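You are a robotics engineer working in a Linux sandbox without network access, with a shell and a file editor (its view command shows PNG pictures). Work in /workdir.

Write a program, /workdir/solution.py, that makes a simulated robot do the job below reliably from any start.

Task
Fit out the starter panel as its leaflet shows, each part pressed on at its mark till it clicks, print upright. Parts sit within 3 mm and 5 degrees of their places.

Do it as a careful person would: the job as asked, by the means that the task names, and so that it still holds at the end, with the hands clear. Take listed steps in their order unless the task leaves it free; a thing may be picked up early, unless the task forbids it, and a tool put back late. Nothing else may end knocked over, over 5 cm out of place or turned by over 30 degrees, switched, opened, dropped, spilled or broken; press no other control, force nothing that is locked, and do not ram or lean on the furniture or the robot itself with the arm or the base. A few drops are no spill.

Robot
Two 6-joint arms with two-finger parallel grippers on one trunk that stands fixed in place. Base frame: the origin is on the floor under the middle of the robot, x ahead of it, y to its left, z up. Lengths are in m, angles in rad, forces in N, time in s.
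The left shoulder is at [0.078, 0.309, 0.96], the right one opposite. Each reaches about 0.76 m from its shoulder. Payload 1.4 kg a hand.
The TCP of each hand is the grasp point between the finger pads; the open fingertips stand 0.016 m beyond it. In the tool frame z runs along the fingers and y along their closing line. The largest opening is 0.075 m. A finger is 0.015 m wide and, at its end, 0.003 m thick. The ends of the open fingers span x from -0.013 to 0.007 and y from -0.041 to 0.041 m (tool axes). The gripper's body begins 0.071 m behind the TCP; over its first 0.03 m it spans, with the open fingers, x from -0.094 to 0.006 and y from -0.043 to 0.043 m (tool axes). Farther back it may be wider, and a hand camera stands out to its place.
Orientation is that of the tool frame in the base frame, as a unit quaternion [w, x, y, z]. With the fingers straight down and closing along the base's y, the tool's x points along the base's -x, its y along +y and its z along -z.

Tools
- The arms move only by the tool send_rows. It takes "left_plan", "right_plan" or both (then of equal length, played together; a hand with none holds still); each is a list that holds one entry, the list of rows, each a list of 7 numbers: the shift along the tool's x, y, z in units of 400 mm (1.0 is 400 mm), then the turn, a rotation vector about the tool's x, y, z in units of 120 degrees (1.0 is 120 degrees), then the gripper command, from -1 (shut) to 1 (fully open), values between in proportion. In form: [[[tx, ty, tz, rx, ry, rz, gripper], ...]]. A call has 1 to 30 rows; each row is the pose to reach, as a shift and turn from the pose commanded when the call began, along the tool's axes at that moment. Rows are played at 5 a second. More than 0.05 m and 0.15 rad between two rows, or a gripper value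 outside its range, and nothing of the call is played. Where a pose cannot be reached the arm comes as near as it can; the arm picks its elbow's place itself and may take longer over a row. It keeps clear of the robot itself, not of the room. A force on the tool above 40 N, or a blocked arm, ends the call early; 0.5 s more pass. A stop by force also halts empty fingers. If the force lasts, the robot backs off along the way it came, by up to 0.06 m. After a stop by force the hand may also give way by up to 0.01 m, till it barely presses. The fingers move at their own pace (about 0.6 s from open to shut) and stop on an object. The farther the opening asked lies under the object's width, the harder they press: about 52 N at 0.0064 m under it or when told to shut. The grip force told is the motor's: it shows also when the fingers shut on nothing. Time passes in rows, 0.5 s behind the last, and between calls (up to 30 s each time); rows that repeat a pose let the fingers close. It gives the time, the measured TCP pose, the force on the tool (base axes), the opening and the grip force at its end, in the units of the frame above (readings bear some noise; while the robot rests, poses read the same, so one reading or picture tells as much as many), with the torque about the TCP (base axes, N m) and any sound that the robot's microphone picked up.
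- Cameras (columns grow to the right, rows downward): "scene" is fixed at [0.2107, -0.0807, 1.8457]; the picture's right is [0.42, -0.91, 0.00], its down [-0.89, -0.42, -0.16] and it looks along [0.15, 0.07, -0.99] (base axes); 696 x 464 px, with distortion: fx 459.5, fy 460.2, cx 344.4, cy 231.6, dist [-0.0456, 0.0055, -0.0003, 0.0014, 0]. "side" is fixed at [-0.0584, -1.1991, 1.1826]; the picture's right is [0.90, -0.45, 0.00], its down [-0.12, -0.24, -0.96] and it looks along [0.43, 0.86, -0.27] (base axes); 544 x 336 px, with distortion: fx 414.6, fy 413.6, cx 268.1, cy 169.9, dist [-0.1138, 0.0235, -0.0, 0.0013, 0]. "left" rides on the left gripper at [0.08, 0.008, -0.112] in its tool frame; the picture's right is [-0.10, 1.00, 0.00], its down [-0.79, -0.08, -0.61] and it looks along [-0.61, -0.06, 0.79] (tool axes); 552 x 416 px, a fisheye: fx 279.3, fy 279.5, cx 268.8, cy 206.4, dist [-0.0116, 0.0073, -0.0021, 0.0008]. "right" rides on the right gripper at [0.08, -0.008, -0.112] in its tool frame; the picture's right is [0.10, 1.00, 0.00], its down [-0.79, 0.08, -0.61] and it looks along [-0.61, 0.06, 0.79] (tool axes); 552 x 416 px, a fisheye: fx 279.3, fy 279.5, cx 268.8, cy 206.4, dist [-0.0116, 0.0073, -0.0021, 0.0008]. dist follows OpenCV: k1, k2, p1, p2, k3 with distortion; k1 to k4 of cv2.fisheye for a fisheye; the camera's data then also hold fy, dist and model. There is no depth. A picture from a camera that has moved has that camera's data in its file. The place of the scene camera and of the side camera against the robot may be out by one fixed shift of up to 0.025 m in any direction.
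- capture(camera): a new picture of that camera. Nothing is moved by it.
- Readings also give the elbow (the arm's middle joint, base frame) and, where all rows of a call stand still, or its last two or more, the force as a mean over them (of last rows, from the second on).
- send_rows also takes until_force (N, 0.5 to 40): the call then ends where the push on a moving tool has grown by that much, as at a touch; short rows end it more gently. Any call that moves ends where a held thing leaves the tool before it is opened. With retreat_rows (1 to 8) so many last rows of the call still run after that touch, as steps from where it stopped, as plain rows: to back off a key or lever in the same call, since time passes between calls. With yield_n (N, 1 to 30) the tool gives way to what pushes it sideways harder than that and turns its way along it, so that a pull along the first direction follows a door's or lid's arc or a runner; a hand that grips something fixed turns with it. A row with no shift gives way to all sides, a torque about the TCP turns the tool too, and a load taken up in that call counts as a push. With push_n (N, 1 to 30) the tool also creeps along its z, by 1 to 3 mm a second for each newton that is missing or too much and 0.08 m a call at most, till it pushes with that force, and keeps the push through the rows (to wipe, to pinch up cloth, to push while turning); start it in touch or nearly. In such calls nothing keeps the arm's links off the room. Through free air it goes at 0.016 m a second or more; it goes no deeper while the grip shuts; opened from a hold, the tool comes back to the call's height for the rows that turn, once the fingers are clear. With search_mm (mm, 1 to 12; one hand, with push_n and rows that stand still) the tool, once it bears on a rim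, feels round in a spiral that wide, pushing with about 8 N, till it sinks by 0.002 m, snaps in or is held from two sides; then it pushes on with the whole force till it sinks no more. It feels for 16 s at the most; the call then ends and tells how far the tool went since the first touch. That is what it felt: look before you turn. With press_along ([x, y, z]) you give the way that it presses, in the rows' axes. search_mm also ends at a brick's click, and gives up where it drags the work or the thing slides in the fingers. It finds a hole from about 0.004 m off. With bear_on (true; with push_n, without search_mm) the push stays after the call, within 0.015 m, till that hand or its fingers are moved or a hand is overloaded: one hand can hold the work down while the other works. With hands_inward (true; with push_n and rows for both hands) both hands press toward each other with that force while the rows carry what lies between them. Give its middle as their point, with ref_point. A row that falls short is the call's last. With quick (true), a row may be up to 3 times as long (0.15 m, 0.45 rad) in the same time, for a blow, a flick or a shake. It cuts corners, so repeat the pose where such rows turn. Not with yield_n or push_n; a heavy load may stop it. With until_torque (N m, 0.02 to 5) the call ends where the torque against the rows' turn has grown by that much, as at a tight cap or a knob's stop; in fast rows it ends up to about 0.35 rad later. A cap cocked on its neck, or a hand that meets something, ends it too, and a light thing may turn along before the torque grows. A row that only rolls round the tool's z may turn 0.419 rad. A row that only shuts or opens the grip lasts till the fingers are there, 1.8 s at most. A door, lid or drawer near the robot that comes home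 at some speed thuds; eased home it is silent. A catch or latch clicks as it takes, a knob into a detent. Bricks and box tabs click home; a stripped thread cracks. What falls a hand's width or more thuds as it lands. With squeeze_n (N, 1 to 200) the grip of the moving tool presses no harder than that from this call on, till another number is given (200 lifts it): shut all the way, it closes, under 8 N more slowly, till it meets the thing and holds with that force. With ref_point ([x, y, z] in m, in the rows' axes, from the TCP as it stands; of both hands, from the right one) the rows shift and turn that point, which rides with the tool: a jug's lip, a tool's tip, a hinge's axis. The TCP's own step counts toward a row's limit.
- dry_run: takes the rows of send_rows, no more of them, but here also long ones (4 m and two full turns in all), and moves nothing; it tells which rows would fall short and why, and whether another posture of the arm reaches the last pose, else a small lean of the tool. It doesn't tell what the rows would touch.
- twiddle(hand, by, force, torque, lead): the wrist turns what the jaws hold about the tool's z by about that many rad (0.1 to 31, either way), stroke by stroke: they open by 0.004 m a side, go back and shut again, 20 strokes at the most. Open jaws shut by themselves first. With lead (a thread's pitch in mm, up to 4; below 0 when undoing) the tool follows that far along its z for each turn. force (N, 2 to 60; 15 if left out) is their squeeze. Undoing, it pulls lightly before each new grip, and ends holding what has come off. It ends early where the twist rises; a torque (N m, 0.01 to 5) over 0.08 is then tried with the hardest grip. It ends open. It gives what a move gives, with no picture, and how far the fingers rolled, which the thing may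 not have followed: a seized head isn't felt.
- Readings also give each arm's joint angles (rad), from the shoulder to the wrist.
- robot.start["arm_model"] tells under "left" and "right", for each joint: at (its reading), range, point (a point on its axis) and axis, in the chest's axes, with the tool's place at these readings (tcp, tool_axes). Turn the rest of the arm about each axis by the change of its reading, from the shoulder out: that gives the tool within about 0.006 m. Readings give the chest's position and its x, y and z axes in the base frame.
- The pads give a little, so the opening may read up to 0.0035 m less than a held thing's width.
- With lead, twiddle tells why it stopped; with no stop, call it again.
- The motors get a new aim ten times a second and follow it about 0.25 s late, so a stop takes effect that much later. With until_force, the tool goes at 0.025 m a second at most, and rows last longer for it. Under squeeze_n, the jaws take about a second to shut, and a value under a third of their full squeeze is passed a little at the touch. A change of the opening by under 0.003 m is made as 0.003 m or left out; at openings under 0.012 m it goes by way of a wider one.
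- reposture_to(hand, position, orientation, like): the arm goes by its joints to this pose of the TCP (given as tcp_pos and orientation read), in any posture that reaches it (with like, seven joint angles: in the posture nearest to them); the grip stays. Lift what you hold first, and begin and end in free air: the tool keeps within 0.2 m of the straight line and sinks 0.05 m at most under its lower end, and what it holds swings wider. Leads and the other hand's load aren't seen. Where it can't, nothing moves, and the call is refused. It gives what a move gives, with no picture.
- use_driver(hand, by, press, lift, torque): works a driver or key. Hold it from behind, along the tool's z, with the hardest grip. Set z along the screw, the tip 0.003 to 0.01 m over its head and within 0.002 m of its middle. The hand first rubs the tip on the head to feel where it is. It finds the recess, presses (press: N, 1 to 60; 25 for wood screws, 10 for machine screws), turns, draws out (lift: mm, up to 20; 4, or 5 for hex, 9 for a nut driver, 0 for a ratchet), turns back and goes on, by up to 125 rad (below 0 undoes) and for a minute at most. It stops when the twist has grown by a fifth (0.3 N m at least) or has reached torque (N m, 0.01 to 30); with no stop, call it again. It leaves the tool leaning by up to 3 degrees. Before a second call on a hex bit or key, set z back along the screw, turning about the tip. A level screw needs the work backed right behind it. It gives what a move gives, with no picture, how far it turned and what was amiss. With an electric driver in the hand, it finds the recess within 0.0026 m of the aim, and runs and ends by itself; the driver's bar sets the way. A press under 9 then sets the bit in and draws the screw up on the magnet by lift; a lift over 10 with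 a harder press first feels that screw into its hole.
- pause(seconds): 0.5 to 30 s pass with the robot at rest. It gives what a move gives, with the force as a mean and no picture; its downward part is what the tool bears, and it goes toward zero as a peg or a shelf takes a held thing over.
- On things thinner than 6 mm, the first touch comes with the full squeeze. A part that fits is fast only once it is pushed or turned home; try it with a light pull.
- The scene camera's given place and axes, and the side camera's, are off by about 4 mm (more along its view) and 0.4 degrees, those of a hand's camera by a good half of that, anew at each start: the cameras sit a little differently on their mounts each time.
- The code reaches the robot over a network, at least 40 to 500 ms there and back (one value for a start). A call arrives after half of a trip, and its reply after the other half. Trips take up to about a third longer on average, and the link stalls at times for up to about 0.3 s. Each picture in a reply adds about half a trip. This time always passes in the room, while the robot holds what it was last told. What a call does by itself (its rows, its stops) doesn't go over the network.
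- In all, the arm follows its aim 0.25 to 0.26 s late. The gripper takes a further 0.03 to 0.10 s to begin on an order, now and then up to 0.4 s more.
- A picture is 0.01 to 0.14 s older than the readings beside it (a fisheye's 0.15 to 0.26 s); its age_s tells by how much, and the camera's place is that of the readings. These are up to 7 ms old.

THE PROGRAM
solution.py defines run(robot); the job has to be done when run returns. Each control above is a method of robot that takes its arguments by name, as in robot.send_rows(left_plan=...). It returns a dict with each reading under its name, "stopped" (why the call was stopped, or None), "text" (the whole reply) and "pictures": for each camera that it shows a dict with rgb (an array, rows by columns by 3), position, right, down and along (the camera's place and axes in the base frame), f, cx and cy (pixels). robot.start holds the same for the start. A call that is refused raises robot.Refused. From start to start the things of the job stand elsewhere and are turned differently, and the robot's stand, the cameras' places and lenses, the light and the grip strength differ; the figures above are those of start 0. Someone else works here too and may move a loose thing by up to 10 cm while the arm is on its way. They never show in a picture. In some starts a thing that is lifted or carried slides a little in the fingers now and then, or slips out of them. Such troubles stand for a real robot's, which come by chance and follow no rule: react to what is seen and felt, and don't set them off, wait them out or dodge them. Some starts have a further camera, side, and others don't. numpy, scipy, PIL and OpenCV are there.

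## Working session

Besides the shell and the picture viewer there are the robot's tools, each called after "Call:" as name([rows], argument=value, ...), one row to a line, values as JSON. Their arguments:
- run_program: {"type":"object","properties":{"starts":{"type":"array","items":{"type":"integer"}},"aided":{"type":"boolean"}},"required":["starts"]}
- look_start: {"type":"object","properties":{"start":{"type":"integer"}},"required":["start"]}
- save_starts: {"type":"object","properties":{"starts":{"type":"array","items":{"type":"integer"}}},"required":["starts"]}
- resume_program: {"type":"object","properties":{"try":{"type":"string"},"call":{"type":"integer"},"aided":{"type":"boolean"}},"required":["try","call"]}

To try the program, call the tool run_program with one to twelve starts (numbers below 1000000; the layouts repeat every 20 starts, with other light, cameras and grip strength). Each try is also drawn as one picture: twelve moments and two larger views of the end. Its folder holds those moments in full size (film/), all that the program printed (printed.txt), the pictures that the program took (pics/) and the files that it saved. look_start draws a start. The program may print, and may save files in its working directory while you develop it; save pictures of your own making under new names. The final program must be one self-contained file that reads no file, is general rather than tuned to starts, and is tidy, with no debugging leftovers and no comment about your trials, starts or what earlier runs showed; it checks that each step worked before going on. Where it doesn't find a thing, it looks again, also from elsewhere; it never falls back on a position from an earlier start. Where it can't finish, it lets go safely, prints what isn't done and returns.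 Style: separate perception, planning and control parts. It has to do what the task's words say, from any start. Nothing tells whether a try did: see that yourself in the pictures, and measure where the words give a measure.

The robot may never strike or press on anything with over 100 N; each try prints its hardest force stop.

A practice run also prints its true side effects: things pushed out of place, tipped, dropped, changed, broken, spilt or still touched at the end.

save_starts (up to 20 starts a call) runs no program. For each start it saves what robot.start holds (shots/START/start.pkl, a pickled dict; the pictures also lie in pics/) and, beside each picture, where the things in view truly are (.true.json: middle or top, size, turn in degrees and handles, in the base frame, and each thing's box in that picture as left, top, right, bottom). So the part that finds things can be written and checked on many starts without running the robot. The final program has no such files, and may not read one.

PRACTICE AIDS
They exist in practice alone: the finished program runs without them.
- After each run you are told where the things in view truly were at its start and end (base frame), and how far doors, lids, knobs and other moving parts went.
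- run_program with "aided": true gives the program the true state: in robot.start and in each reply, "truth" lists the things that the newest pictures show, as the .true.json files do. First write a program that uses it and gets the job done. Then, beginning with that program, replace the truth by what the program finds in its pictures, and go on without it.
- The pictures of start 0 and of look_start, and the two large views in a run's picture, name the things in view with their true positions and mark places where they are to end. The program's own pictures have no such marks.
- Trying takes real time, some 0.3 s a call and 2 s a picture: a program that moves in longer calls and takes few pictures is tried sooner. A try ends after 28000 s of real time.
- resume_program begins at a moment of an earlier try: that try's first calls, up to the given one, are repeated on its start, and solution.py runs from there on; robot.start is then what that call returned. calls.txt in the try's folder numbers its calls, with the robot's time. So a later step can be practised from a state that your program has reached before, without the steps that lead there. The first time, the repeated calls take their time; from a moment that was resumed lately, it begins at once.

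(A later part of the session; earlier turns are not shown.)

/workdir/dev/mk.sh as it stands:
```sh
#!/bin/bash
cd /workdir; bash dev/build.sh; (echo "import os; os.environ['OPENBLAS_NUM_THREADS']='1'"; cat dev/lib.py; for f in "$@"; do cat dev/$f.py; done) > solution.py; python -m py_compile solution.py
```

```bash
cd /workdir && cat src/h_*.py src/d_*.py
```

```text
# =============================================================================
# Planning: room for the hand, ways through the air, viewpoints and grasps
# =============================================================================

PAD = np.array([0.5, 0, 10]) * MM
PAD_POINTS = np.array([(x, 0, z) for z in (15, 12, 9, 6, 3, 0) for x in np.linspace(max(z - 19, -10), 5, 4)]) * MM
HAND_MARGINS = HAND_RADII + 0.04 * np.maximum(np.linalg.norm(HAND_CENTRES - PAD, axis=1) - 0.01, 0)
BEAM_MARGINS = HAND_RADII + np.where(HAND_CENTRES[:, 0] > 0.02, 5 * MM, 15 * MM)
HAND_CAMERA = np.array([0.08, 0, -0.112])
LINE_OF_SIGHT = unit(PAD - HAND_CAMERA)


def carry(T, points):
    """Points of a frame as the world sees them, for a batch of that frame's poses."""
    return points @ np.swapaxes(T[..., :3, :3], -1, -2) + T[..., None, :3, 3]


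def hand_centres(tools, gaps):
    return carry(tools, HAND_CENTRES + np.multiply.outer(gaps, HAND_SIDES[:, None] * Y / 2))


def finger_edges(tools, gaps):
    """Points along the edges of the fingers' inner faces."""
    return carry(tools, FINGER_EDGES * (1, 0, 1) + np.multiply.outer(gaps, FINGER_EDGES * Y / 2))


def room(centres, radii, bodies, enough=0.03):
    """For each set of spheres, the least distance to the bodies, counted up to `enough`."""
    least = np.full(centres.shape[:-1], enough)
    points, radii, flat = centres.reshape(-1, 3), np.broadcast_to(radii, least.shape).ravel(), least.reshape(-1)
    bottoms = points[:, 2] - radii - enough
    for body in bodies:
        corners = body.corners
        low, high = corners.min(0), corners.max(0)
        near = np.flatnonzero(bottoms < high[2])
        for k in (0, 1):
            near = near[np.abs(points[near, k] - (low[k] + high[k]) / 2) - radii[near] < enough + (high[k] - low[k]) / 2]
        if len(near):
            flat[near] = np.minimum(flat[near], body.distance(points[near]) - radii[near])
    return least.min(-1)


class Space:
    """What one arm has to keep clear of."""

    def __init__(self, calibration, obstacles):
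        self.calibration, self.obstacles = calibration, obstacles

    def spheres(self, q, gaps):
        """The arm's spheres in the world, their radii, and their room from the robot's own body."""
        kinematics = self.calibration.kinematics
        links, radii = kinematics.link_spheres(q)
        nominal = kinematics.forward(q)
        centres = np.concatenate([hand_centres(nominal, gaps), links], 1)
        own = room(centres, np.r_[BEAM_MARGINS, radii + 5 * MM], [Body(SHOULDER_BEAM, pose())])
        return carry(self.calibration.tool(q) @ np.linalg.inv(nominal), centres), np.r_[HAND_MARGINS, radii], own

    def clearance(self, q, gap, load=None):
        """Room round the arm, and round a load (a body in the tool frame), for a batch of readings."""
        centres, radii, own = self.spheres(q, gap)
        if load is not None:
            points = apply(load.T, load.shape.edge_points[::3])
            centres = np.concatenate([centres, carry(self.calibration.tool(q), points)], 1)
            radii = np.r_[radii, np.zeros(len(points))]
        return np.minimum(own + 0.01, room(centres, radii, self.obstacles + [BOARD, TABLE], 0.04))

    def raised(self, q, height):
        """Readings that have the hand higher and drawn in a little, turned as little as may be."""
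        weights = np.array([1, 1, 1, 0.1, 0.1, 0.1])[:, None]
        for _ in range(3):
            jacobian = self.calibration.kinematics.jacobian(q, PAD) * weights
            stiff = 1e-3 + 3e-4 / np.maximum(np.minimum(q - JOINT_LOW, JOINT_HIGH - q), 0.01) ** 2
            step = np.linalg.solve(jacobian.T @ jacobian + np.diag(stiff), jacobian[2] * height / 3)
            q = np.clip(q + step, JOINT_LOW + 0.05, JOINT_HIGH - 0.05)
        return q

    def route(self, start, goal, gap, load=None):
        """Waypoints of a short way with room to spare, or None."""
        def tips(q):
            return carry(self.calibration.kinematics.forward(q), np.array([PAD, (0.08, 0, -0.11), (-0.09, 0, -0.06)]))

        def shortfall(points):
            q = np.vstack([np.linspace(a, b, int(np.abs(b - a).max() / 0.04) + 2) for a, b in zip(points, points[1:])])
            away = np.linalg.norm(tips(q)[:, None] - tips(ends), axis=-1).max(-1)
            wanted = np.minimum((at_ends - 2 * MM + 0.15 * away).min(1), 0.028)
            clearance = self.clearance(q, gap, load)
            return (wanted - clearance).max(), clearance.min()

        ends = np.array([start, goal])
        at_ends = self.clearance(ends, gap, load)
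        ups, downs = ([self.raised(q, height) for height in (0.03, 0.07, 0.12, 0.2)] for q in ends)
        ways = [[]] + [[q] for q in ups + downs] + [[a, b] for a in ups for b in downs]
        random = np.random.default_rng(0)
        detours = []
        for _ in range(60):
            a, b = ups[random.integers(3)], downs[random.integers(3)]
            middle = self.raised(a + random.random(6) * (b - a) + random.normal(0, 0.3, 6), 0.05)
            detours += [[a, middle, b], [middle]]
        best = (np.inf, None)
        for group in (ways, detours):
            for way in sorted(group, key=lambda way: np.abs(np.diff([start, *way, goal], axis=0)).max(1).sum()):
                lack, least = shortfall([start, *way, goal])
                if lack <= 0:
                    return [*way, goal]
                if lack < best[0] and least > min(at_ends.min(), 0.012) - 4 * MM:
                    best = (lack, [*way, goal])
        return best[1]

    def viewpoints(self, point, distance, gap=FULL_GAP):
        """Readings from which the camera sees a point clear of the fingers, and the lines of sight."""
        sight = unit(np.array([-0.22, 0, 1]))
        T = np.tile(np.eye(4), (len(VIEW_TURNS), 1, 1))
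        T[:, :3, :3] = VIEW_TURNS
        T[:, :3, 3] = point - VIEW_TURNS @ (distance * sight + self.calibration.mount[:3, 3])
        q = self.calibration.joints(T)
        keep = np.flatnonzero(joint_slack(q) > 0.08)
        if len(keep):
            keep = keep[self.clearance(q[keep], gap) > 0.025]
        return q[keep], VIEW_TURNS[keep] @ sight


VIEW_TURNS = np.array([about(Z, heading) @ about(X, 180 - lean) @ about(Z, roll)
                       for lean in (0, 15, 30, 45) for heading in range(0, 360, 30 if lean else 360)
                       for roll in range(0, 360, 30)])


# Joints stick and then slip by at least a certain step, and end that step with some scatter.
LEAST_STEPS = np.array([1.5, 9, 8, 4, 5, 4]) * 0.001
STEP_SCATTER = np.array([1.3, 3, 4, 2.5, 1.7, 1.7]) * 0.001
JOINT_SETS = np.array(list(itertools.product((0, 1), repeat=6)))
SHOULDER, LIGHT_JOINTS = np.eye(6)[1], np.array([1, 0, 0, 1, 1, 0])
PLAIN_WEIGHTS = np.diag([1, 1, 1, 0.04, 0.04, 0.04])


def plan_nudge(jacobian, error):
    """The joint steps that best make up a small error; the fewer joints move, the less it scatters."""
    steps = np.linalg.pinv(jacobian * JOINT_SETS[:, None]) @ error * JOINT_SETS
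    steps = np.sign(steps) * np.clip(np.abs(steps), LEAST_STEPS, 0.05)
    misses = ((error - steps @ jacobian.T) ** 2).sum(1) + 0.6 * JOINT_SETS @ ((STEP_SCATTER * jacobian) ** 2).sum(0)
    return steps[misses.argmin()]


def sliding_weights(jacobian, height, levers):
    """Weights for a twist that count how far a point ends off sideways when the shoulder has made up its height."""
    weights = np.diag([1.0, 1, height, *levers])
    weights[:2, 2] = -jacobian[:2, 1] / jacobian[2, 1]
    return weights


class Grasps:
    """All the ways to pinch one kind of part: tool poses in its frame, widths, and how poor each hold is."""

    def __init__(self, shape):
        self.shape = shape
        self.lo, self.hi = shape.lo[:shape.solids], shape.hi[:shape.solids]
        volumes = (self.hi - self.lo).prod(1)
        self.balance = volumes @ (self.lo + self.hi) / 2 / volumes.sum()
        found, spacing = [], min(3 * MM, shape.size.min() / 6)
        for axis in range(3):
            first = np.roll(np.eye(3), axis - 1, 0)
            turns = np.array([about(np.eye(3)[axis], angle) @ first @ about(Z, flip)
                              for angle in np.arange(0, 360, 7.5 if axis == 1 else 15) for flip in (0, 180)])
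            tried = []
            for index in np.flatnonzero(volumes > 0.22 * volumes.max()):
                unserved = turns
                for inset in (9.5 * MM, 4.5 * MM):
                    served = np.zeros(len(unserved), bool)
                    for place in self._pad_places(index, axis, inset):
                        if len(unserved) and all(np.abs(place - other).max() > spacing for other in tried):
                            tried.append(place)
                            found.append(self._pinch(axis, place, unserved))
                            served |= np.isfinite(found[-1][2])
                    unserved = unserved[~served | (axis == 1) & (unserved[:, 2, 2] < -0.75)]
        T, width, cost = (np.concatenate(column) for column in zip(*found))
        self.T, self.width, self.cost = (column[np.isfinite(cost)] for column in (T, width, cost))

    def _pad_places(self, index, axis, inset):
        """Spots on a box's faces across an axis: in their middle, as near to each side as a fingertip gets when
        the part lies on that side, and on the rims of a narrow face, where a finger is clear of the next part."""
        low, high = self.lo[index], self.hi[index]
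        spots = [[(a + b) / 2, a + inset, b - inset] + [a, b] * int(b - a < 13 * MM) for a, b in zip(low, high)]
        spots[axis] = [0]
        return map(np.array, itertools.product(*spots))

    def _pinch(self, axis, place, turns):
        plane = [k for k in range(3) if k != axis]
        T = np.array([pose(R, place - R @ PAD) for R in turns])
        pads = carry(T, PAD_POINTS)[:, :, None, plane]
        covered = ((pads > self.lo[:, plane]) & (pads < self.hi[:, plane])).all(3)
        upper = np.where(covered, self.hi[:, axis], -1).max(2)
        lower = np.where(covered, self.lo[:, axis], 1).min(2)
        top, bottom = upper.max(1, keepdims=True), lower.min(1, keepdims=True)
        contact = ((upper > top - MM) & (lower < bottom + MM)).mean(1)
        T[:, axis, 3] = (top + bottom)[:, 0] / 2
        width = (top - bottom)[:, 0]
        clear = room(hand_centres(T, width + 16 * MM), HAND_MARGINS, [Body(self.shape, pose())], 8 * MM)
        x, _, z = np.moveaxis(carry(np.linalg.inv(T), self.shape.corners) - HAND_CAMERA, -1, 0)
        unseen = (np.abs(np.arctan2(-x, z) - 0.45) > 0.48).mean(1)
        cost = (1.5 * (1 - contact) + 15 * np.linalg.norm((place - self.balance)[plane]) + 2 * np.exp(-clear / (2 * MM))
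                + 4 * unseen * (self.shape.radius > 0.08))
        return T, width, np.where((contact > 0.3) & (clear > 0.9 * MM) & (width > 5 * MM) & (width < 60 * MM), cost, np.inf)


@functools.lru_cache(maxsize=None)
def grasps_of(kind):
    return Grasps(kind.shape)


# =============================================================================
# The robot's kinematics and hull, in its own base frame.  All take batches.
# =============================================================================

JOINT_LOW = np.array([-2.583, -1.536, 0.5, -1.536, 0.035, -2.059])
JOINT_HIGH = np.array([3.019, 2.059, 2.9, 1.536, 3.107, 2.059])
JOINT_STIFFNESS = np.array([80.0, 80, 80, 10, 10, 10])
PARKED = np.array([-0.6, 0.05, 1.6, 1.3, 1.57, 0.0])
FULL_GAP = 0.075
SHOULDER_BEAM = Shape([box("black", (-80, 160), 900, (830, 885))], spacing=1)


def spin(axis, angles):
    """Rotations about the x (0), y (1) or z (2) axis."""
    R = np.zeros(np.shape(angles) + (3, 3))
    a, b = (axis + 1) % 3, (axis + 2) % 3
    R[..., axis, axis] = 1
    R[..., a, a] = R[..., b, b] = np.cos(angles)
    R[..., b, a] = np.sin(angles)
    R[..., a, b] = -R[..., b, a]
    return R


class Kinematics:
    """A yaw joint, three pitch joints, a side swing and a roll."""

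    OFFSET, UPPER_ARM, FOREARM, FOREARM_BEND, WRIST = 0.02, 0.264, 0.25224, 0.24017, 0.074
    TCP = np.array([0.044, 0, 0.1664])

    def __init__(self, hand):
        self.sign = 1 if hand == "right" else -1
        self.foot = np.array([0.06, -0.3 * self.sign, 0.96])

    def chain(self, q):
        """The tool's pose, and a point on the axis and the axis of each joint."""
        q = np.moveaxis(np.asarray(q, float), -1, 0)
        yaw = spin(2, self.sign * q[0])
        shoulder = self.foot + self.OFFSET * yaw[..., 0]
        elbow = shoulder + self.UPPER_ARM * (yaw @ spin(1, q[1]))[..., 2]
        wrist = elbow + self.FOREARM * (yaw @ spin(1, q[1] + q[2] - self.FOREARM_BEND))[..., 2]
        pitched = yaw @ spin(1, q[1] + q[2] + q[3])
        swing = wrist + self.WRIST * pitched[..., 2]
        R = pitched @ spin(0, self.sign * (q[4] - np.pi / 2)) @ spin(2, self.sign * q[5])
        T = np.zeros(R.shape[:-2] + (4, 4))
        T[..., :3, :3], T[..., :3, 3], T[..., 3, 3] = R, swing + R @ self.TCP, 1
        points = np.stack([self.foot + 0 * shoulder, shoulder, elbow, wrist, swing, swing], -2)
        axes = np.stack([self.sign * yaw[..., 2]] + [yaw[..., 1]] * 3
                        + [self.sign * pitched[..., 0], self.sign * R[..., 2]], -2)
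        return T, points, axes

    def forward(self, q):
        return self.chain(q)[0]

    def backward(self, T):
        """Joint angles for tool poses; they lie outside the joints' ranges where a pose is out of reach."""
        R = T[..., :3, :3]
        x, y, z = np.moveaxis(T[..., :3, 3] - R @ self.TCP - self.foot, -1, 0)
        yaw = np.arctan2(y, x)
        R = spin(2, -yaw) @ R
        pitch = np.arctan2(R[..., 0, 2], R[..., 2, 2]) % (2 * np.pi)
        swing = np.arcsin(np.clip(-R[..., 1, 2], -1, 1))
        roll = np.arctan2(R[..., 1, 0], R[..., 1, 1])
        out, up = np.hypot(x, y) - self.OFFSET - self.WRIST * np.sin(pitch), z - self.WRIST * np.cos(pitch)
        a, b = self.UPPER_ARM, self.FOREARM
        bend = np.arccos(np.clip((out ** 2 + up ** 2 - a ** 2 - b ** 2) / (2 * a * b), -1, 1))
        lean = np.arctan2(out, up) - np.arctan2(b * np.sin(bend), a + b * np.cos(bend))
        elbow = bend + self.FOREARM_BEND
        return np.stack([self.sign * yaw, lean, elbow, pitch - lean - elbow,
                         np.pi / 2 + self.sign * swing, self.sign * roll], -1)

    def jacobian(self, q, point):
        """Velocity of a point (given in the tool frame) and the tool's spin, for each joint."""
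        T, points, axes = self.chain(q)
        lever = (T[..., :3, :3] @ point + T[..., :3, 3])[..., None, :] - points
        return np.swapaxes(np.concatenate([np.cross(axes, lever), axes], -1), -1, -2)

    def refine(self, q, tcp, elbow):
        """The angles near q that put the TCP and the elbow at these places."""
        T, points, axes = self.chain(q)
        slopes = np.r_[self.jacobian(q, np.zeros(3))[:3], np.cross(axes, points[2] - points).T * (np.arange(6) < 2)]
        error = np.r_[tcp - T[:3, 3], elbow - points[2]]
        return q + np.clip(np.linalg.solve(slopes.T @ slopes + 0.02 * np.eye(6), slopes.T @ error), -0.0015, 0.0015)

    def weight_torques(self, q):
        """Roughly the torque (N m) that the arm's own weight puts on each joint."""
        T, points, axes = self.chain(q)
        hand = T[..., :3, :3] @ (-0.044, 0, -0.09) + T[..., :3, 3]
        torques = 0
        for place, weight, joints in ((hand, 10, 6), (points[..., 3, :], 13, 3), (points[..., 2, :], 12, 2)):
            torques = torques - weight * np.cross(axes, place[..., None, :] - points)[..., 2] * (np.arange(6) < joints)
        return torques

    def link_spheres(self, q):
        """Centres and radii of spheres round the wrist and the forearm."""
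        _, points, axes = self.chain(q)
        elbow, wrist, swing = (points[..., k, :] for k in (2, 3, 4))
        centres = [swing - 0.04 * self.sign * axes[..., 4, :], wrist, 0.75 * wrist + 0.25 * elbow, (wrist + elbow) / 2]
        return np.stack(centres, -2), np.array([0.04, 0.045, 0.045, 0.045])


def joint_slack(q):
    """How far (rad) the joints are from the nearest end of their ranges; the roll, which needs less, counts thrice."""
    return (np.minimum(q - JOINT_LOW, JOINT_HIGH - q) * (1, 1, 1, 1, 1, 3)).min(-1)


# A finger in sections, from its tip up: tool z, its span in tool x and its thickness (mm); and its convex hull.
FINGER_SECTIONS = np.array([(16, -5, 6, 3), (-11, -31, 6, 6.4), (-32, -52, 6, 15.5), (-46, -94, 6, 22), (-64, -94, 6, 24)])
FINGER_HULL = np.array([(16, -6, 7, 3), (-46, -94, 7, 20), (-64, -94, 7, 24)])


def finger_section(z):
    return [np.interp(-z, -FINGER_HULL[:, 0], FINGER_HULL[:, k]) for k in (1, 2, 3)]


def finger_corners(side, gap):
    """The corners of each stretch of one finger, in the tool frame."""
    rings = np.array([[(x, side * (gap / MM / 2 + y), z) for x in (back, front) for y in (0, thickness)]
                      for z, back, front, thickness in FINGER_SECTIONS]) * MM
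    return [np.vstack(pair) for pair in zip(rings, rings[1:])]


def hand_spheres():
    """Spheres that fill the shut hand: centres, radii, and the finger (-1, 1, or 0 for none) each moves with."""
    spheres = [(x, y, -74, 13, 0) for x in (-83, -57, -31, -5) for y in (-33, -11, 11, 33)]
    spheres += [(-44, 0, z, 34, 0) for z in (-110, -138, -166)] + [(84, 0, -117, 22, 0), (35, 0, -112, 10, 0)]
    for z in (14.5, 9, 2, -6, -15, -26, -38, -53):
        back, front, thickness = finger_section(z)
        radius = thickness / 2
        count = int(np.ceil((front - back - thickness) / max(7, 1.3 * radius))) + 1
        spheres += [(x, side * radius, z, radius, side)
                    for x in np.linspace(back + 1.4 * radius, front - radius, count) for side in SIDES]
    spheres = np.array(spheres, float)
    return spheres[:, :3] * MM, spheres[:, 3] * MM, spheres[:, 4]


HAND_CENTRES, HAND_RADII, HAND_SIDES = hand_spheres()
FINGER_EDGES = np.array([(x * MM, side, z * MM) for z in range(16, -46, -4) for x in finger_section(z)[:2] for side in SIDES])
```

```bash
cd /workdir && cat dev/y0.py dev/build.sh dev/final.py; cat tmp/ed.py; ls runs/024_start136; head -c 1500 runs/024_start136/calls.txt
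```

```text
# ---- dev
import pickle,time,sys,builtins
np.set_printoptions(suppress=True,linewidth=200,precision=1)
cv2.setNumThreads(1)
OUT=open('out.txt','w'); LOGF=[open('log00.pkl','wb')]; CUR={}; N=[0]; CELL=[None]; T0=time.time(); SB=[0]
CAP_MIN=125; CAP_CALLS=2300; CAP_SB=6; ONLY=None; GO_ON=True; HOOK=lambda c,i:0
RNG=np.random.default_rng()
class Cap(BaseException): pass
class Skip(BaseException): pass
def print(*a,file=None,**k):
    if file: builtins.print(*a,file=file,**k)
def flush():
    if LOGF[-1].tell()>30e6: LOGF.append(open('log%02d.pkl'%len(LOGF),'wb'))
    if CUR: pickle.dump(dict(CUR),LOGF[-1]); LOGF[-1].flush(); CUR.clear()
def note(*a,end='\n',look=None,move=None,setback=0,**k):
    if a: print(*a,file=OUT,flush=True,end=end)
    CUR.update(k)
    if setback:
        SB[0]+=1
        if SB[0]>CAP_SB: raise Skip()
    if look:
        c,v=look; a=c.arm; CELL[0]=c
        CUR.update(T=v.T,tool=a.tool,q=a.q,drift=a.drift,gap=a.gap,torques=a.torques,match=v.match,parts=[(p.kind.name,p.T,bool(p.step),p.facing) for p in c.scene.parts],load=c.scene.parts.index(c.load) if c.load else None,leaflet=c.scene.leaflet and c.scene.leaflet.T,
                   cal={h:(x.values,x.base,x.mount) for h,x in c.calibrations.items()})
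        if c.scene.parts or v.match<.45: note('    #%d m%.2f e%.1f'%(N[0],v.match,1000*np.linalg.norm(apply(v.T,[0,0,.15])-apply(CUR['before'],[0,0,.15]))),end='')
    if move:
        s,m=move; s=[x is s for x in STEPS].index(True); CUR['step']=s
        note('STEP',s,m.part.kind.name,m.hold.hand,'press' if m.pressing else 'down','cost %.1f'%m.cost,'at',m.part.middle*1000,'up',m.part.T[2,:3],'z',(m.part.T@m.hold.reach)[:3,2],'pad',apply(m.hold.grasp,PAD)*1000,'y',m.hold.grasp[:3,1],'#',N[0],'cpu %.0f'%time.process_time(),'min %.0f'%((time.time()-T0)/60))
class Rec:
    def __init__(s,r): s.r=r; s.start=r.start; s.Refused=r.Refused
    def __getattr__(s,n):
        def f(**k):
            if N[0]>CAP_CALLS or time.time()-T0>60*CAP_MIN: raise Cap()
            flush(); N[0]+=1; rep=getattr(s.r,n)(**k); r=dict(rep); r.pop('text',0)
            if n=='capture':
                p=dict(r['pictures'][k['camera']]); p['rgb']=cv2.imencode('.jpg',np.asarray(p['rgb']),[1,97,cv2.IMWRITE_JPEG_SAMPLING_FACTOR,0x111111])[1]; r['pictures']=p
            CUR.update(n=N[0],kind=n,rep=r,cam=k.get('camera'),held=CELL[0] and CELL[0].load and CELL[0].load.kind.name,tq=CELL[0] and CELL[0].arm.torques)
            odd={x:rep[x] for x in rep if x not in s.start and x!='truth' and 'mean' not in x and 'allow' not in x and 'stop' not in x}
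            if n!='capture' and (odd or rep.get('stopped')): note('   !!',N[0],odd,rep.get('stopped'))
            return rep
        return f
def run(robot):
    import traceback
    CUR.update(n=0,kind='start',rep={k:v for k,v in robot.start.items() if k!='pictures'}); res=''
    try:
        cell=Workcell(Rec(robot)); cell.start_up(); note('MISSING',[k.name for k in cell.scene.missing])
        skipped=[]
        for _ in range(34):
            todo=[i for i,s in enumerate(STEPS) if not cell.scene.fitted_for(s) and i not in skipped and (not ONLY or i in ONLY) and not (s.base and not cell.scene.fitted_for(s.base))]
            if not todo: break
            i=todo[0]; step=STEPS[i]
            SB[0]=0; HOOK(cell,i)
            try: ok=do_step(cell,step)
            except Skip: ok=False
            except Exception:
                note(traceback.format_exc()); ok=False; res+='E'
                if res.count('E')>1: raise
            res+=('<' if not cell.scene.fitted_for(step) else '.' if not SB[0] else str(SB[0])) if ok else 'F'
            if not ok:
                note('FAILED',i); skipped.append(i)
                if not GO_ON: break
        finish(cell,step)
    except Cap: note('CAP'); res+=' cap'
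    except Exception: note(traceback.format_exc()); res+=' exc'
    finally: flush(); note('END calls',N[0],'cpu %.0f'%time.process_time()); builtins.print(res,N[0],'calls %.0f min'%((time.time()-T0)/60))
#!/bin/bash
cd /workdir; cat src/[a-z]_*.py dev/extra.py > dev/lib.py; (cat dev/lib.py; echo; echo "def note(*a,**k): pass") > dev/libn.py
import ast,glob,re,py_compile
s=''.join(open(f).read() for f in sorted(glob.glob('/workdir/src/[a-z]_*.py')))
L=s.split('\n'); drop=set()
for n in ast.walk(ast.parse(s)):
    if isinstance(n,ast.Expr) and isinstance(n.value,ast.Call) and getattr(n.value.func,'id','')=='note': drop|=set(range(n.lineno-1,n.end_lineno))
drop|={i for i,l in enumerate(L) if l.strip()=='view.match = fit.match'}
s='\n'.join(l for i,l in enumerate(L) if i not in drop)
assert 'note(' not in s
open('/workdir/solution.py','w').write(s); t=ast.parse(s)
names=[n.id for n in ast.walk(t) if isinstance(n,ast.Name) and isinstance(n.ctx,ast.Load)]+[n.attr for n in ast.walk(t) if isinstance(n,ast.Attribute) and isinstance(n.ctx,ast.Load)]
defs={n.name for n in ast.walk(t) if isinstance(n,(ast.FunctionDef,ast.ClassDef))}|{n.id for n in ast.walk(t) if isinstance(n,ast.Name) and isinstance(n.ctx,ast.Store)}|{n.attr for n in ast.walk(t) if isinstance(n,ast.Attribute) and isinstance(n.ctx,ast.Store)}
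print('unused',sorted(defs-set(names)))
import builtins
args={a.arg for n in ast.walk(t) if isinstance(n,ast.arguments) for a in n.args+n.kwonlyargs+[x for x in (n.vararg,n.kwarg) if x]}|{n.name for n in ast.walk(t) if isinstance(n,ast.ExceptHandler)}|{(a.asname or a.name) for n in ast.walk(t) if isinstance(n,(ast.Import,ast.ImportFrom)) for a in n.names}
print('undefined',{n.id for n in ast.walk(t) if isinstance(n,ast.Name)}-defs-args-set(dir(builtins)))
for f in ast.walk(t):
    if isinstance(f,ast.FunctionDef):
        st={n.id for n in ast.walk(f) if isinstance(n,ast.Name) and isinstance(n.ctx,ast.Store)}|{a.arg for a in f.args.args}; ld={n.id for n in ast.walk(f) if isinstance(n,ast.Name) and isinstance(n.ctx,ast.Load)}
        if st-ld-{'_','self'}: print(' local unused',f.name,st-ld-{'_'})
print(len(s.split('\n')),'lines; longest',max(map(len,s.split('\n'))),'; >120:',sum(len(l)>120 for l in s.split('\n')))
def sub(f,a,b,n=1):
    import glob; p=glob.glob('/workdir/src/'+f+'*')[0] if '/' not in f else '/workdir/'+f
    s=open(p).read(); assert s.count(a)>=1 and (n==0 or s.count(a)==n),(f,a,s.count(a)); open(p,'w').write(s.replace(a,b))
def between(f,a,z,b):
    import glob; p=glob.glob('/workdir/src/'+f+'*')[0] if '/' not in f else '/workdir/'+f
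    s=open(p).read(); assert s.count(a)==1,(f,a,s.count(a)); i=s.index(a); j=s.index(z,i+1) if z else len(s); open(p,'w').write(s[:i]+b+s[j:])
calls.txt
film
film.png
pics
printed.txt
solution.py
1 0.8 s reposture_to
2 3.4 s send_rows
3 4.3 s reposture_to
4 7.1 s send_rows
5 7.2 s capture
6 8.4 s reposture_to
7 12.8 s send_rows
8 13.0 s capture
9 17.8 s send_rows
10 20.4 s send_rows
11 20.6 s capture
12 23.6 s send_rows
13 23.7 s capture
14 28.5 s send_rows
15 32.5 s send_rows
16 32.6 s capture
17 34.8 s send_rows
18 35.0 s capture
19 39.8 s send_rows
20 41.9 s send_rows
21 42.0 s capture
22 45.8 s send_rows
23 45.9 s capture
24 47.8 s send_rows
25 48.0 s capture
26 52.5 s send_rows
27 52.7 s capture
28 54.4 s send_rows
29 54.6 s capture
30 56.5 s send_rows
31 56.7 s capture
32 61.2 s send_rows
33 61.4 s capture
34 63.3 s send_rows
35 63.4 s capture
36 68.0 s send_rows
37 68.1 s capture
38 70.9 s send_rows
39 71.7 s reposture_to
40 76.2 s send_rows
41 76.3 s capture
42 81.1 s send_rows
43 83.4 s send_rows
44 83.5 s capture
45 88.3 s send_rows
46 92.3 s send_rows
47 92.4 s capture
48 97.2 s send_rows
49 100.7 s send_rows
50 100.8 s capture
51 105.9 s send_rows
52 108.7 s send_rows
53 108.8 s capture
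54 113.7 s send_rows
55 117.1 s send_rows
56 117.2 s capture
57 119.4 s send_rows
58 119.5 s capture
59 121.5 s send_rows
60 121.6 s capture
61 125.4 s send_rows
62 125.5 s capture
63 127.5 s send_rows
64 127.6 s capture
65 129.6 s send_rows
66 129.7 s capture
67 134.3 s send_rows
68 134.4 s capture
69 136.4 s send_rows
70 136.5 s capture
71 141.1 s send_rows
72 141.2 s capture
73 163.9 s send_rows
74 164.8 s reposture_to
75 168.4 s send_rows
76 168.6 s capture
77 170.5 s s
```

```bash
cd /workdir && cp -r src old/src_024 && bash dev/mk.sh y0 && cat src/f_*.py src/g_scene.py
```

```text
# =============================================================================
# Perception: where the panel is, and where the arms truly are
# =============================================================================

def camera_pose(picture):
    return pose(turn(rotvec(np.c_[picture["right"], picture["down"], picture["along"]])), picture["position"])


def contrast_maps(rgb, usable, cell):
    """Local contrast in brightness and in warmth of colour, for a map with cells of this size."""
    level = np.log(rgb.astype(np.float32) + 15)
    usable = usable.astype(np.float32)
    maps = []
    for values, reach in ((0.6 * level.mean(2), 0.02), (level[..., 0] - level[..., 2], 0.05)):
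        mean = cv2.GaussianBlur(values * usable, (0, 0), reach / cell)
        mean /= cv2.GaussianBlur(usable, (0, 0), reach / cell) + 1e-6
        maps.append(np.clip(values - mean, -0.3, 0.3) * usable)
    return np.dstack(maps)


def search_panel(view, reach, heights, yaws, cell):
    """The pose at which the panel on its board matches a view best, by the pattern seen from above."""
    def grid(half):
        return np.dstack(np.meshgrid(np.arange(-half, half + 1), np.arange(-half, half + 1), [0])) * cell

    half, slack = int(0.42 / cell), int(reach / cell)
    eye = 100 * Z
    paints = cast([PANEL, BOARD, TABLE], eye, unit(grid(half).reshape(-1, 3) - eye))[1]
    pattern = PAINT_RGB[paints].reshape(2 * half + 1, -1, 3)
    pattern = contrast_maps(pattern, np.ones(pattern.shape[:2]), cell)
    best = (0.0, pose())
    for height in heights:
        pixels = view.project(grid(half + slack) + height * Z).astype(np.float32)
        usable = lookup(view.usable, pixels)
        seen = contrast_maps(cv2.remap(cv2.blur(view.rgb, (3, 3)), pixels, None, cv2.INTER_LINEAR), usable, cell)
        for yaw in yaws:
            turned = cv2.warpAffine(pattern, cv2.getRotationMatrix2D((half, half), -float(yaw), 1), pattern.shape[:2])
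            _, score, _, place = cv2.minMaxLoc(cv2.matchTemplate(seen, turned, cv2.TM_CCORR) / (turned ** 2).sum())
            if score > best[0]:
                best = (score, pose(about(Z, yaw), (*(np.array(place) - slack) * cell, height)))
    return best[1]


def find_fingertips(views, mount):
    """Where the open fingers' tips are in the camera's frame: they are dark in all of the views."""
    view = views[0]
    silhouette = np.percentile([v.rgb.max(2) for v in views], 85, axis=0)
    pixels = []
    for tip in Calibration.FINGERTIPS:
        u, v = view.project(apply(view.T @ inverse(mount), tip)).round().astype(int)
        window = cv2.resize(silhouette[v - 20:v + 20, u - 20:u + 20], None, fx=4, fy=4)
        _, labels = cv2.connectedComponents((window < np.percentile(window, [3, 70]).mean()).astype(np.uint8))
        rows, columns = np.nonzero(labels == np.bincount(labels[-1], minlength=2)[1:].argmax() + 1)
        end = rows < rows.min() + 16
        pixels.append((np.array([columns[end].mean(), rows[end].mean()]) - 81.5) / 4 + (u, v))
    to_tool = mount[:3, :3] @ view.T[:3, :3].T
    rays = view.rays(pixels) @ to_tool.T
    rays /= rays[:, 2:]
    tips = mount[:3, 3] + rays * np.ptp(Calibration.FINGERTIPS[:, 1]) / np.ptp(rays[:, 1])
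    if np.abs(tips - Calibration.FINGERTIPS).max() < 9 * MM:
        return apply(inverse(mount), tips)
    return None


class Calibration:
    """Learns from sightings of the panel how an arm's joint readings place its hand in the world.

    The unknowns, six of each: the robot's place, the joints' zeros, the camera's seat on the hand, the
    joints' sag under weight and their play."""

    USUAL = np.r_[np.zeros(18), 0.0007, 0.0007, 0.0005, 0.01, 0.009, 0.01, 0.0018, 0.0005, 0.0005, 0.0018, 0.0018, 0.0015]
    SIGMA = np.r_[0.02, 0.02, 0.02, 0.005, 0.008, 0.02, 0.015, 0.012, 0.012, 0.04, 0.03, 0.045, [0.003] * 3, [0.005] * 3,
                  1e-4, 4e-4, 6e-4, 0.004, 0.004, 0.004, [0.001] * 6]
    NOISE = np.diag([0.6 * MM] * 3 + [0.003] * 3) ** 2
    FINGERTIPS = np.array([(5, -39, 15.5), (5, 39, 15.5)]) * MM

    def __init__(self, kinematics, base, mount):
        self.kinematics, self.first_base, self.first_mount = kinematics, base, mount
        self.base, self.mount = base, mount
        self.values, self.covariance = self.prior = self.USUAL, np.diag(self.SIGMA ** 2)
        self.sightings, self.fingertips = [], None

    def _loads(self, q, drift, pressing=0):
        torques = self.kinematics.weight_torques(q) - pressing
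        resting = np.tanh(torques / 0.08)
        return torques, resting - (1 - np.abs(resting)) * drift

    def true_angles(self, q, drift=0, pressing=0):
        """`drift` tells for each joint (-1 to 1) which way it last moved, `pressing` its torque on what the hand touches."""
        torques, play = self._loads(q, drift, pressing)
        return q + self.values[6:12] + self.values[18:24] * torques + self.values[24:] * play

    def tool(self, q, drift=0, pressing=0):
        return self.base @ self.kinematics.forward(self.true_angles(q, drift, pressing))

    def jacobian(self, q, point):
        """As the kinematics', in the world's axes."""
        return np.kron(np.eye(2), self.base[:3, :3]) @ self.kinematics.jacobian(self.true_angles(q), point)

    def joints(self, T):
        """The readings at which the tool has these poses in the world."""
        q = self.kinematics.backward(inverse(self.base) @ T)
        return 2 * q - self.true_angles(q)

    def _sensitivity(self, q, drift):
        """Camera poses for a batch of readings, and their twists (own axes) for a change of each unknown."""
        cameras = self.tool(q, drift) @ self.mount
        to_camera = np.zeros((len(q), 6, 6))
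        to_camera[:, :3, :3] = to_camera[:, 3:, 3:] = np.swapaxes(cameras[:, :3, :3], 1, 2)
        by_base = np.tile(np.eye(6), (len(q), 1, 1))
        by_mount = by_base.copy()
        by_base[:, :3, 3:] = np.cross(cameras[:, None, :3, 3], np.eye(3))
        by_joint = to_camera @ self.jacobian(q, self.mount[:3, 3])
        torques, play = self._loads(q, drift)
        return cameras, np.concatenate(
            [to_camera @ by_base, by_joint, by_mount, by_joint * torques[:, None], by_joint * play[:, None]], 2)

    def doubt(self, q):
        """Covariance of the camera's pose at these readings, as a twist in its own axes."""
        slopes = self._sensitivity(q[None], 0)[1][0]
        return slopes @ self.covariance @ slopes.T + self.NOISE

    def learn(self, q, drift, camera, information):
        """Take in one measured camera pose, with what the picture told about it."""
        self.sightings.append((q, drift, camera, np.linalg.solve(np.eye(6) + information @ self.NOISE, information)))
        self.solve()

    def loosen(self, distance):
        """Allow for the board, which lies loose, having shifted by about that far since the last sighting."""
        leeway = np.r_[distance, distance, 0, 0, 0, 3 * distance, [0.0007] * 6, np.zeros(18)]
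        self.values, self.covariance = self.prior = self.values, self.covariance + np.diag(leeway ** 2)
        self.sightings, self.fingertips = [], None

    def relocate(self, base):
        """Start anew from this rough place of the robot in the world."""
        self.first_base, self.base = inverse(from_twist(self.values[:6])) @ base, base
        self.loosen(6 * MM)

    def solve(self):
        usual, firmness = self.prior[0], np.linalg.inv(self.prior[1])
        q, drift, seen, weights = (np.array(column) for column in zip(*self.sightings))
        for round_ in range(4):
            cameras, slopes = self._sensitivity(q, drift)
            errors = np.linalg.inv(cameras) @ seen
            errors = np.c_[errors[:, :3, 3], rotvec(errors[:, :3, :3])]
            misfit = np.einsum("ni,nij,nj->n", errors, weights, errors) * (round_ > 0)
            weighted = np.swapaxes(slopes, 1, 2) @ (weights / (1 + misfit / 12)[:, None, None])
            normal = (weighted @ slopes).sum(0) + firmness
            pull = np.einsum("nij,nj->i", weighted, errors) - firmness @ (self.values - usual)
            if self.fingertips is not None:
                for tip, due in zip(self.fingertips, apply(inverse(self.mount), self.FINGERTIPS)):
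                    slope = np.c_[np.eye(3), np.cross(tip, np.eye(3))] / (0.5 * MM)
                    normal[12:18, 12:18] += slope.T @ slope
                    pull[12:18] += slope.T @ (due - tip) / (0.5 * MM)
            self.covariance = np.linalg.inv(normal)
            self.values = self.values + self.covariance @ pull
            self.base = from_twist(self.values[:6]) @ self.first_base
            self.mount = self.first_mount @ from_twist(self.values[12:18])


# =============================================================================
# Perception: what is known to be where
# =============================================================================

WHOLE_TABLE = np.array([(-0.53, -0.27), (0.53, 0.29)])
UNSURVEYED = Body(Shape([box("unknown", 1100, 560, (-17, 85))], spacing=1), pose())
LEAFLET_ROOM = Body(Shape([box("unknown", 700, (0, 250), (-30, 310))], spacing=1), pose(about(X, -30), (0, 0.13, 0)))


class Scene:
    """The parts and the leaflet, as the pictures so far show them."""

    KNOCK = np.diag([6 * MM] * 3 + [0.012] * 3) ** 2

    def __init__(self):
        self.parts, self.leaflet = [], None

    @property
    def loose(self):
        return [part for part in self.parts if not part.step]

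    @property
    def fitted(self):
        return [part for part in self.parts if part.step]

    @property
    def missing(self):
        """One kind for each part whose place isn't known."""
        wanted = collections.Counter(step.kind for step in STEPS)
        return list((wanted - collections.Counter(part.kind for part in self.parts)).elements())

    @property
    def open_steps(self):
        return [step for step in STEPS if not self.fitted_for(step)]

    def fitted_for(self, step):
        return next((part for part in self.parts if part.step is step), None)

    def obstacles(self, *without):
        """Fitted parts count as being right on their seats, which is truer than any picture shows them."""
        return [PANEL, self.leaflet or LEAFLET_ROOM] + [
            Body(part.shape, part.step.seat) if part.step else part for part in self.parts if part not in without]

    def backdrop(self, *without):
        return [PANEL, BOARD, TABLE] + [part for part in self.parts if part not in without]

    def register(self, view, doubt):
        """Correct a view's pose by the panel and the board in it; gives the fit, and whether it holds."""
        for covariance, least in ((doubt, 0.42), (doubt + self.KNOCK, 0.52)):
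            fit = Fit([view], [PANEL, BOARD], [TABLE] + self.parts, view.T, covariance)
            view.match = fit.match
            if fit.match > least:
                view.T = inverse(fit.G) @ view.T
                break
        view.cast = colour_cast(view, self.backdrop())
        return fit, fit.match > least

    def confirm(self, views, part, doubt=1.0):
        """Whether views show a part about where it is thought to be; if so, its pose is brought up to date.
        Its paint counts for little, since the hand may shade it."""
        trial, farther = copy.copy(part), copy.copy(part)
        merit = verify(views, trial, self.backdrop(part), doubt, 0.15)
        if merit < 0.62 and not part.step:
            other = verify(views, farther, self.backdrop(part), 3 * doubt, 0.15) - 0.06
            merit, trial = (other, farther) if other > merit else (merit, trial)
        note("      confirm", part.kind.name, "%.2f" % merit, "moved %.1f %.1f" % tuple(np.array(apart(part.T @ shift(part.shape.middle), trial.T @ shift(part.shape.middle))) * (1000, 1)))
        if merit > 0.4:
            part.T = trial.T
            orient(best_views(views, part, 6), part, nearby(part, self.backdrop()))
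        return merit > 0.4

    def shown(self, view, part):
        """The share of a part that lies in a view and isn't behind other things."""
        rays = unit(0.7 * part.corners + 0.3 * part.middle - view.eye)
        return (view.sees(part.corners) & (cast([part] + self.backdrop(part), view.eye, rays, True)[2] == 0)).mean()

    def plain_in(self, view, part):
        """Whether a view is near enough to a part, and free enough of other things, to tell if it is there."""
        return vantage(view, part.middle) > 4 and self.shown(view, part) > 0.8

    def strays(self, view, point):
        """The loose parts near a point that a view ought to show and doesn't."""
        return [part for part in self.loose if part.distance(point) < 0.18 and self.plain_in(view, part)
                and verify([view], copy.copy(part), self.backdrop(part), 1.0, 0.15) < 0.27]

    def track_load(self, view, tool, part):
        """Fit a held part, which may have slid between the pads, most likely downwards; tells whether it shows there."""
        others, pad = nearby(part, self.backdrop()), tool @ shift(PAD)
        ways = np.pad([np.cross(LINE_OF_SIGHT, Y), LINE_OF_SIGHT, tool[2, :3] * (1, 0, 1)], ((0, 0), (0, 3))).T * MM
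        fits = [Fit([view], [part], others, pad, (ways * np.square(slides)) @ ways.T + np.diag([0, 0.6 * MM, 0, 0.012, swing, 0.012]) ** 2)
                for *slides, swing in ((1.2, 0.5, 0, 0.012), (1.2, 0.5, 6, 0.012), (8, 4, 6, 0.25))]
        fit = fits[np.argmax([fit.match - handicap for fit, handicap in zip(fits, (0, 0.05, 0.2))])]
        note("      load", ["%.2f" % f.match for f in fits], fit.twist * 1000)
        if fit.match > 0.3:
            part.T = fit.G @ part.T
        return fit.match > 0.3

    def revise(self, views, area, least=0.58):
        """Forget the loose parts that new views don't bear out, and search an area for the missing ones: first as
        parts are laid out, then as they may have fallen, for which the views have to bear them out that well."""
        for part in self.loose:
            if sum(self.plain_in(view, part) for view in views) >= 2 and not self.confirm(views, part):
                self.parts.remove(part)
        for search in [(min(least, 0.47), usual_attitudes)] * 2 + [(least, lambda kind: ATTITUDES, (0, 0.008, 0.015, 0.038))]:
            if self.missing:
                self.parts += find_parts(views, self.missing, self.backdrop() + [self.leaflet] * bool(self.leaflet), *area, *search)

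    def leave_behind(self, change):
        """The board has moved, so that all that isn't on it seems to have moved by this change."""
        for body in self.loose + [self.leaflet] * bool(self.leaflet):
            if overhang(body.middle).max() > 0:
                body.T = change @ body.T
```

Call:
run_program(starts=[120,136], aided=true)

```text
start 120: the program ran to its end; ended at 3839 s after 2301 calls; force stops 0; side effects: none; picture: runs/025_start120/film.png
truly, at the start (base frame, m): wide breaker middle [0.648, 0.147, 0.752], turned 0.0 degrees; narrow breaker middle [0.558, 0.275, 0.766], turned -90.0 degrees; narrow breaker middle [0.438, 0.275, 0.766], turned -90.0 degrees; blue timer middle [0.558, 0.218, 0.764], turned -90.0 degrees; relay socket middle [0.417, 0.317, 0.744], turned 99.0 degrees; end stop middle [0.441, -0.429, 0.732], turned -90.0 degrees; rail contactor middle [0.438, 0.135, 0.768], turned -90.0 degrees; overload relay middle [0.573, -0.23, 0.765], turned -90.0 degrees; grey terminal middle [0.325, -0.218, 0.735], turned 109.0 degrees; grey terminal middle [0.492, -0.205, 0.735], turned 113.0 degrees; grey terminal middle [0.414, -0.208, 0.735], turned 19.0 degrees; blue terminal middle [0.355, -0.363, 0.735], turned 0.0 degrees; green terminal middle [0.347, -0.292, 0.735], turned 0.0 degrees; end stop middle [0.398, -0.315, 0.745], turned -90.0 degrees; orange relay middle [0.611, -0.31, 0.739], turned -18.0 degrees; black contact block middle [0.523, -0.463, 0.736], turned -7.0 degrees
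truly, at the end (base frame, m): wide breaker middle [0.556, 0.003, 0.774], turned -87.0 degrees; narrow breaker middle [0.559, -0.052, 0.774], turned -87.0 degrees; narrow breaker middle [0.558, -0.033, 0.774], turned -87.0 degrees; blue timer middle [0.56, -0.071, 0.772], turned -87.0 degrees; relay socket middle [0.561, -0.097, 0.752], turned 93.0 degrees; end stop middle [0.419, -0.138, 0.753], turned -87.0 degrees; rail contactor middle [0.411, -0.001, 0.776], turned -87.0 degrees; overload relay middle [0.414, -0.047, 0.773], turned -87.0 degrees; grey terminal middle [0.416, -0.076, 0.758], turned -87.0 degrees; grey terminal middle [0.417, -0.101, 0.758], turned -87.0 degrees; grey terminal middle [0.416, -0.089, 0.758], turned -87.0 degrees; blue terminal middle [0.418, -0.114, 0.758], turned -87.0 degrees; green terminal middle [0.418, -0.126, 0.758], turned -87.0 degrees; end stop middle [0.562, -0.116, 0.753], turned -87.0 degrees; orange relay middle [0.611, -0.308, 0.739], turned -28.0 degrees; black contact block middle [0.411, -0.001, 0.827], turned -87.0 degrees
11..1..3.1.3114 cap 2301 calls 82 min

start 136: the program ran to its end; ended at 2399 s after 1436 calls; force stops 0; side effects: none; picture: runs/025_start136/film.png
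truly, at the start (base frame, m): wide breaker middle [0.638, 0.187, 0.754], turned 0.0 degrees; narrow breaker middle [0.558, 0.325, 0.766], turned -90.0 degrees; narrow breaker middle [0.438, 0.325, 0.766], turned -90.0 degrees; blue timer middle [0.504, 0.383, 0.738], turned 90.0 degrees; relay socket middle [0.41, 0.404, 0.733], turned -78.0 degrees; end stop middle [0.398, -0.215, 0.745], turned -90.0 degrees; rail contactor middle [0.438, 0.185, 0.768], turned -90.0 degrees; overload relay middle [0.61, -0.229, 0.751], turned 9.0 degrees; grey terminal middle [0.398, -0.379, 0.733], turned -90.0 degrees; grey terminal middle [0.349, -0.307, 0.735], turned -39.0 degrees; grey terminal middle [0.341, -0.149, 0.735], turned 65.0 degrees; blue terminal middle [0.346, -0.234, 0.735], turned -173.0 degrees; green terminal middle [0.334, -0.098, 0.735], turned 4.0 degrees; end stop middle [0.48, -0.143, 0.734], turned 62.0 degrees; orange relay middle [0.604, -0.31, 0.739], turned 58.0 degrees; black contact block middle [0.523, -0.412, 0.736], turned -90.0 degrees
truly, at the end (base frame, m): wide breaker middle [0.565, 0.059, 0.774], turned -90.0 degrees; narrow breaker middle [0.565, 0.004, 0.774], turned -90.0 degrees; narrow breaker middle [0.565, 0.022, 0.774], turned -90.0 degrees; blue timer middle [0.565, -0.016, 0.772], turned -90.0 degrees; relay socket middle [0.565, -0.04, 0.752], turned -90.0 degrees; end stop middle [0.565, -0.059, 0.753], turned -90.0 degrees; rail contactor middle [0.421, 0.063, 0.776], turned -90.0 degrees; overload relay middle [0.421, 0.016, 0.773], turned -90.0 degrees; grey terminal middle [0.421, -0.037, 0.758], turned 90.0 degrees; grey terminal middle [0.421, -0.025, 0.758], turned 90.0 degrees; grey terminal middle [0.422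, -0.012, 0.759], turned 90.0 degrees; blue terminal middle [0.421, -0.049, 0.758], turned 91.0 degrees; green terminal middle [0.421, -0.063, 0.758], turned -90.0 degrees; end stop middle [0.421, -0.074, 0.753], turned 90.0 degrees; orange relay middle [0.565, -0.04, 0.781], turned -91.0 degrees; black contact block middle [0.421, 0.063, 0.827], turned 90.0 degrees
................. 1436 calls 52 min
```

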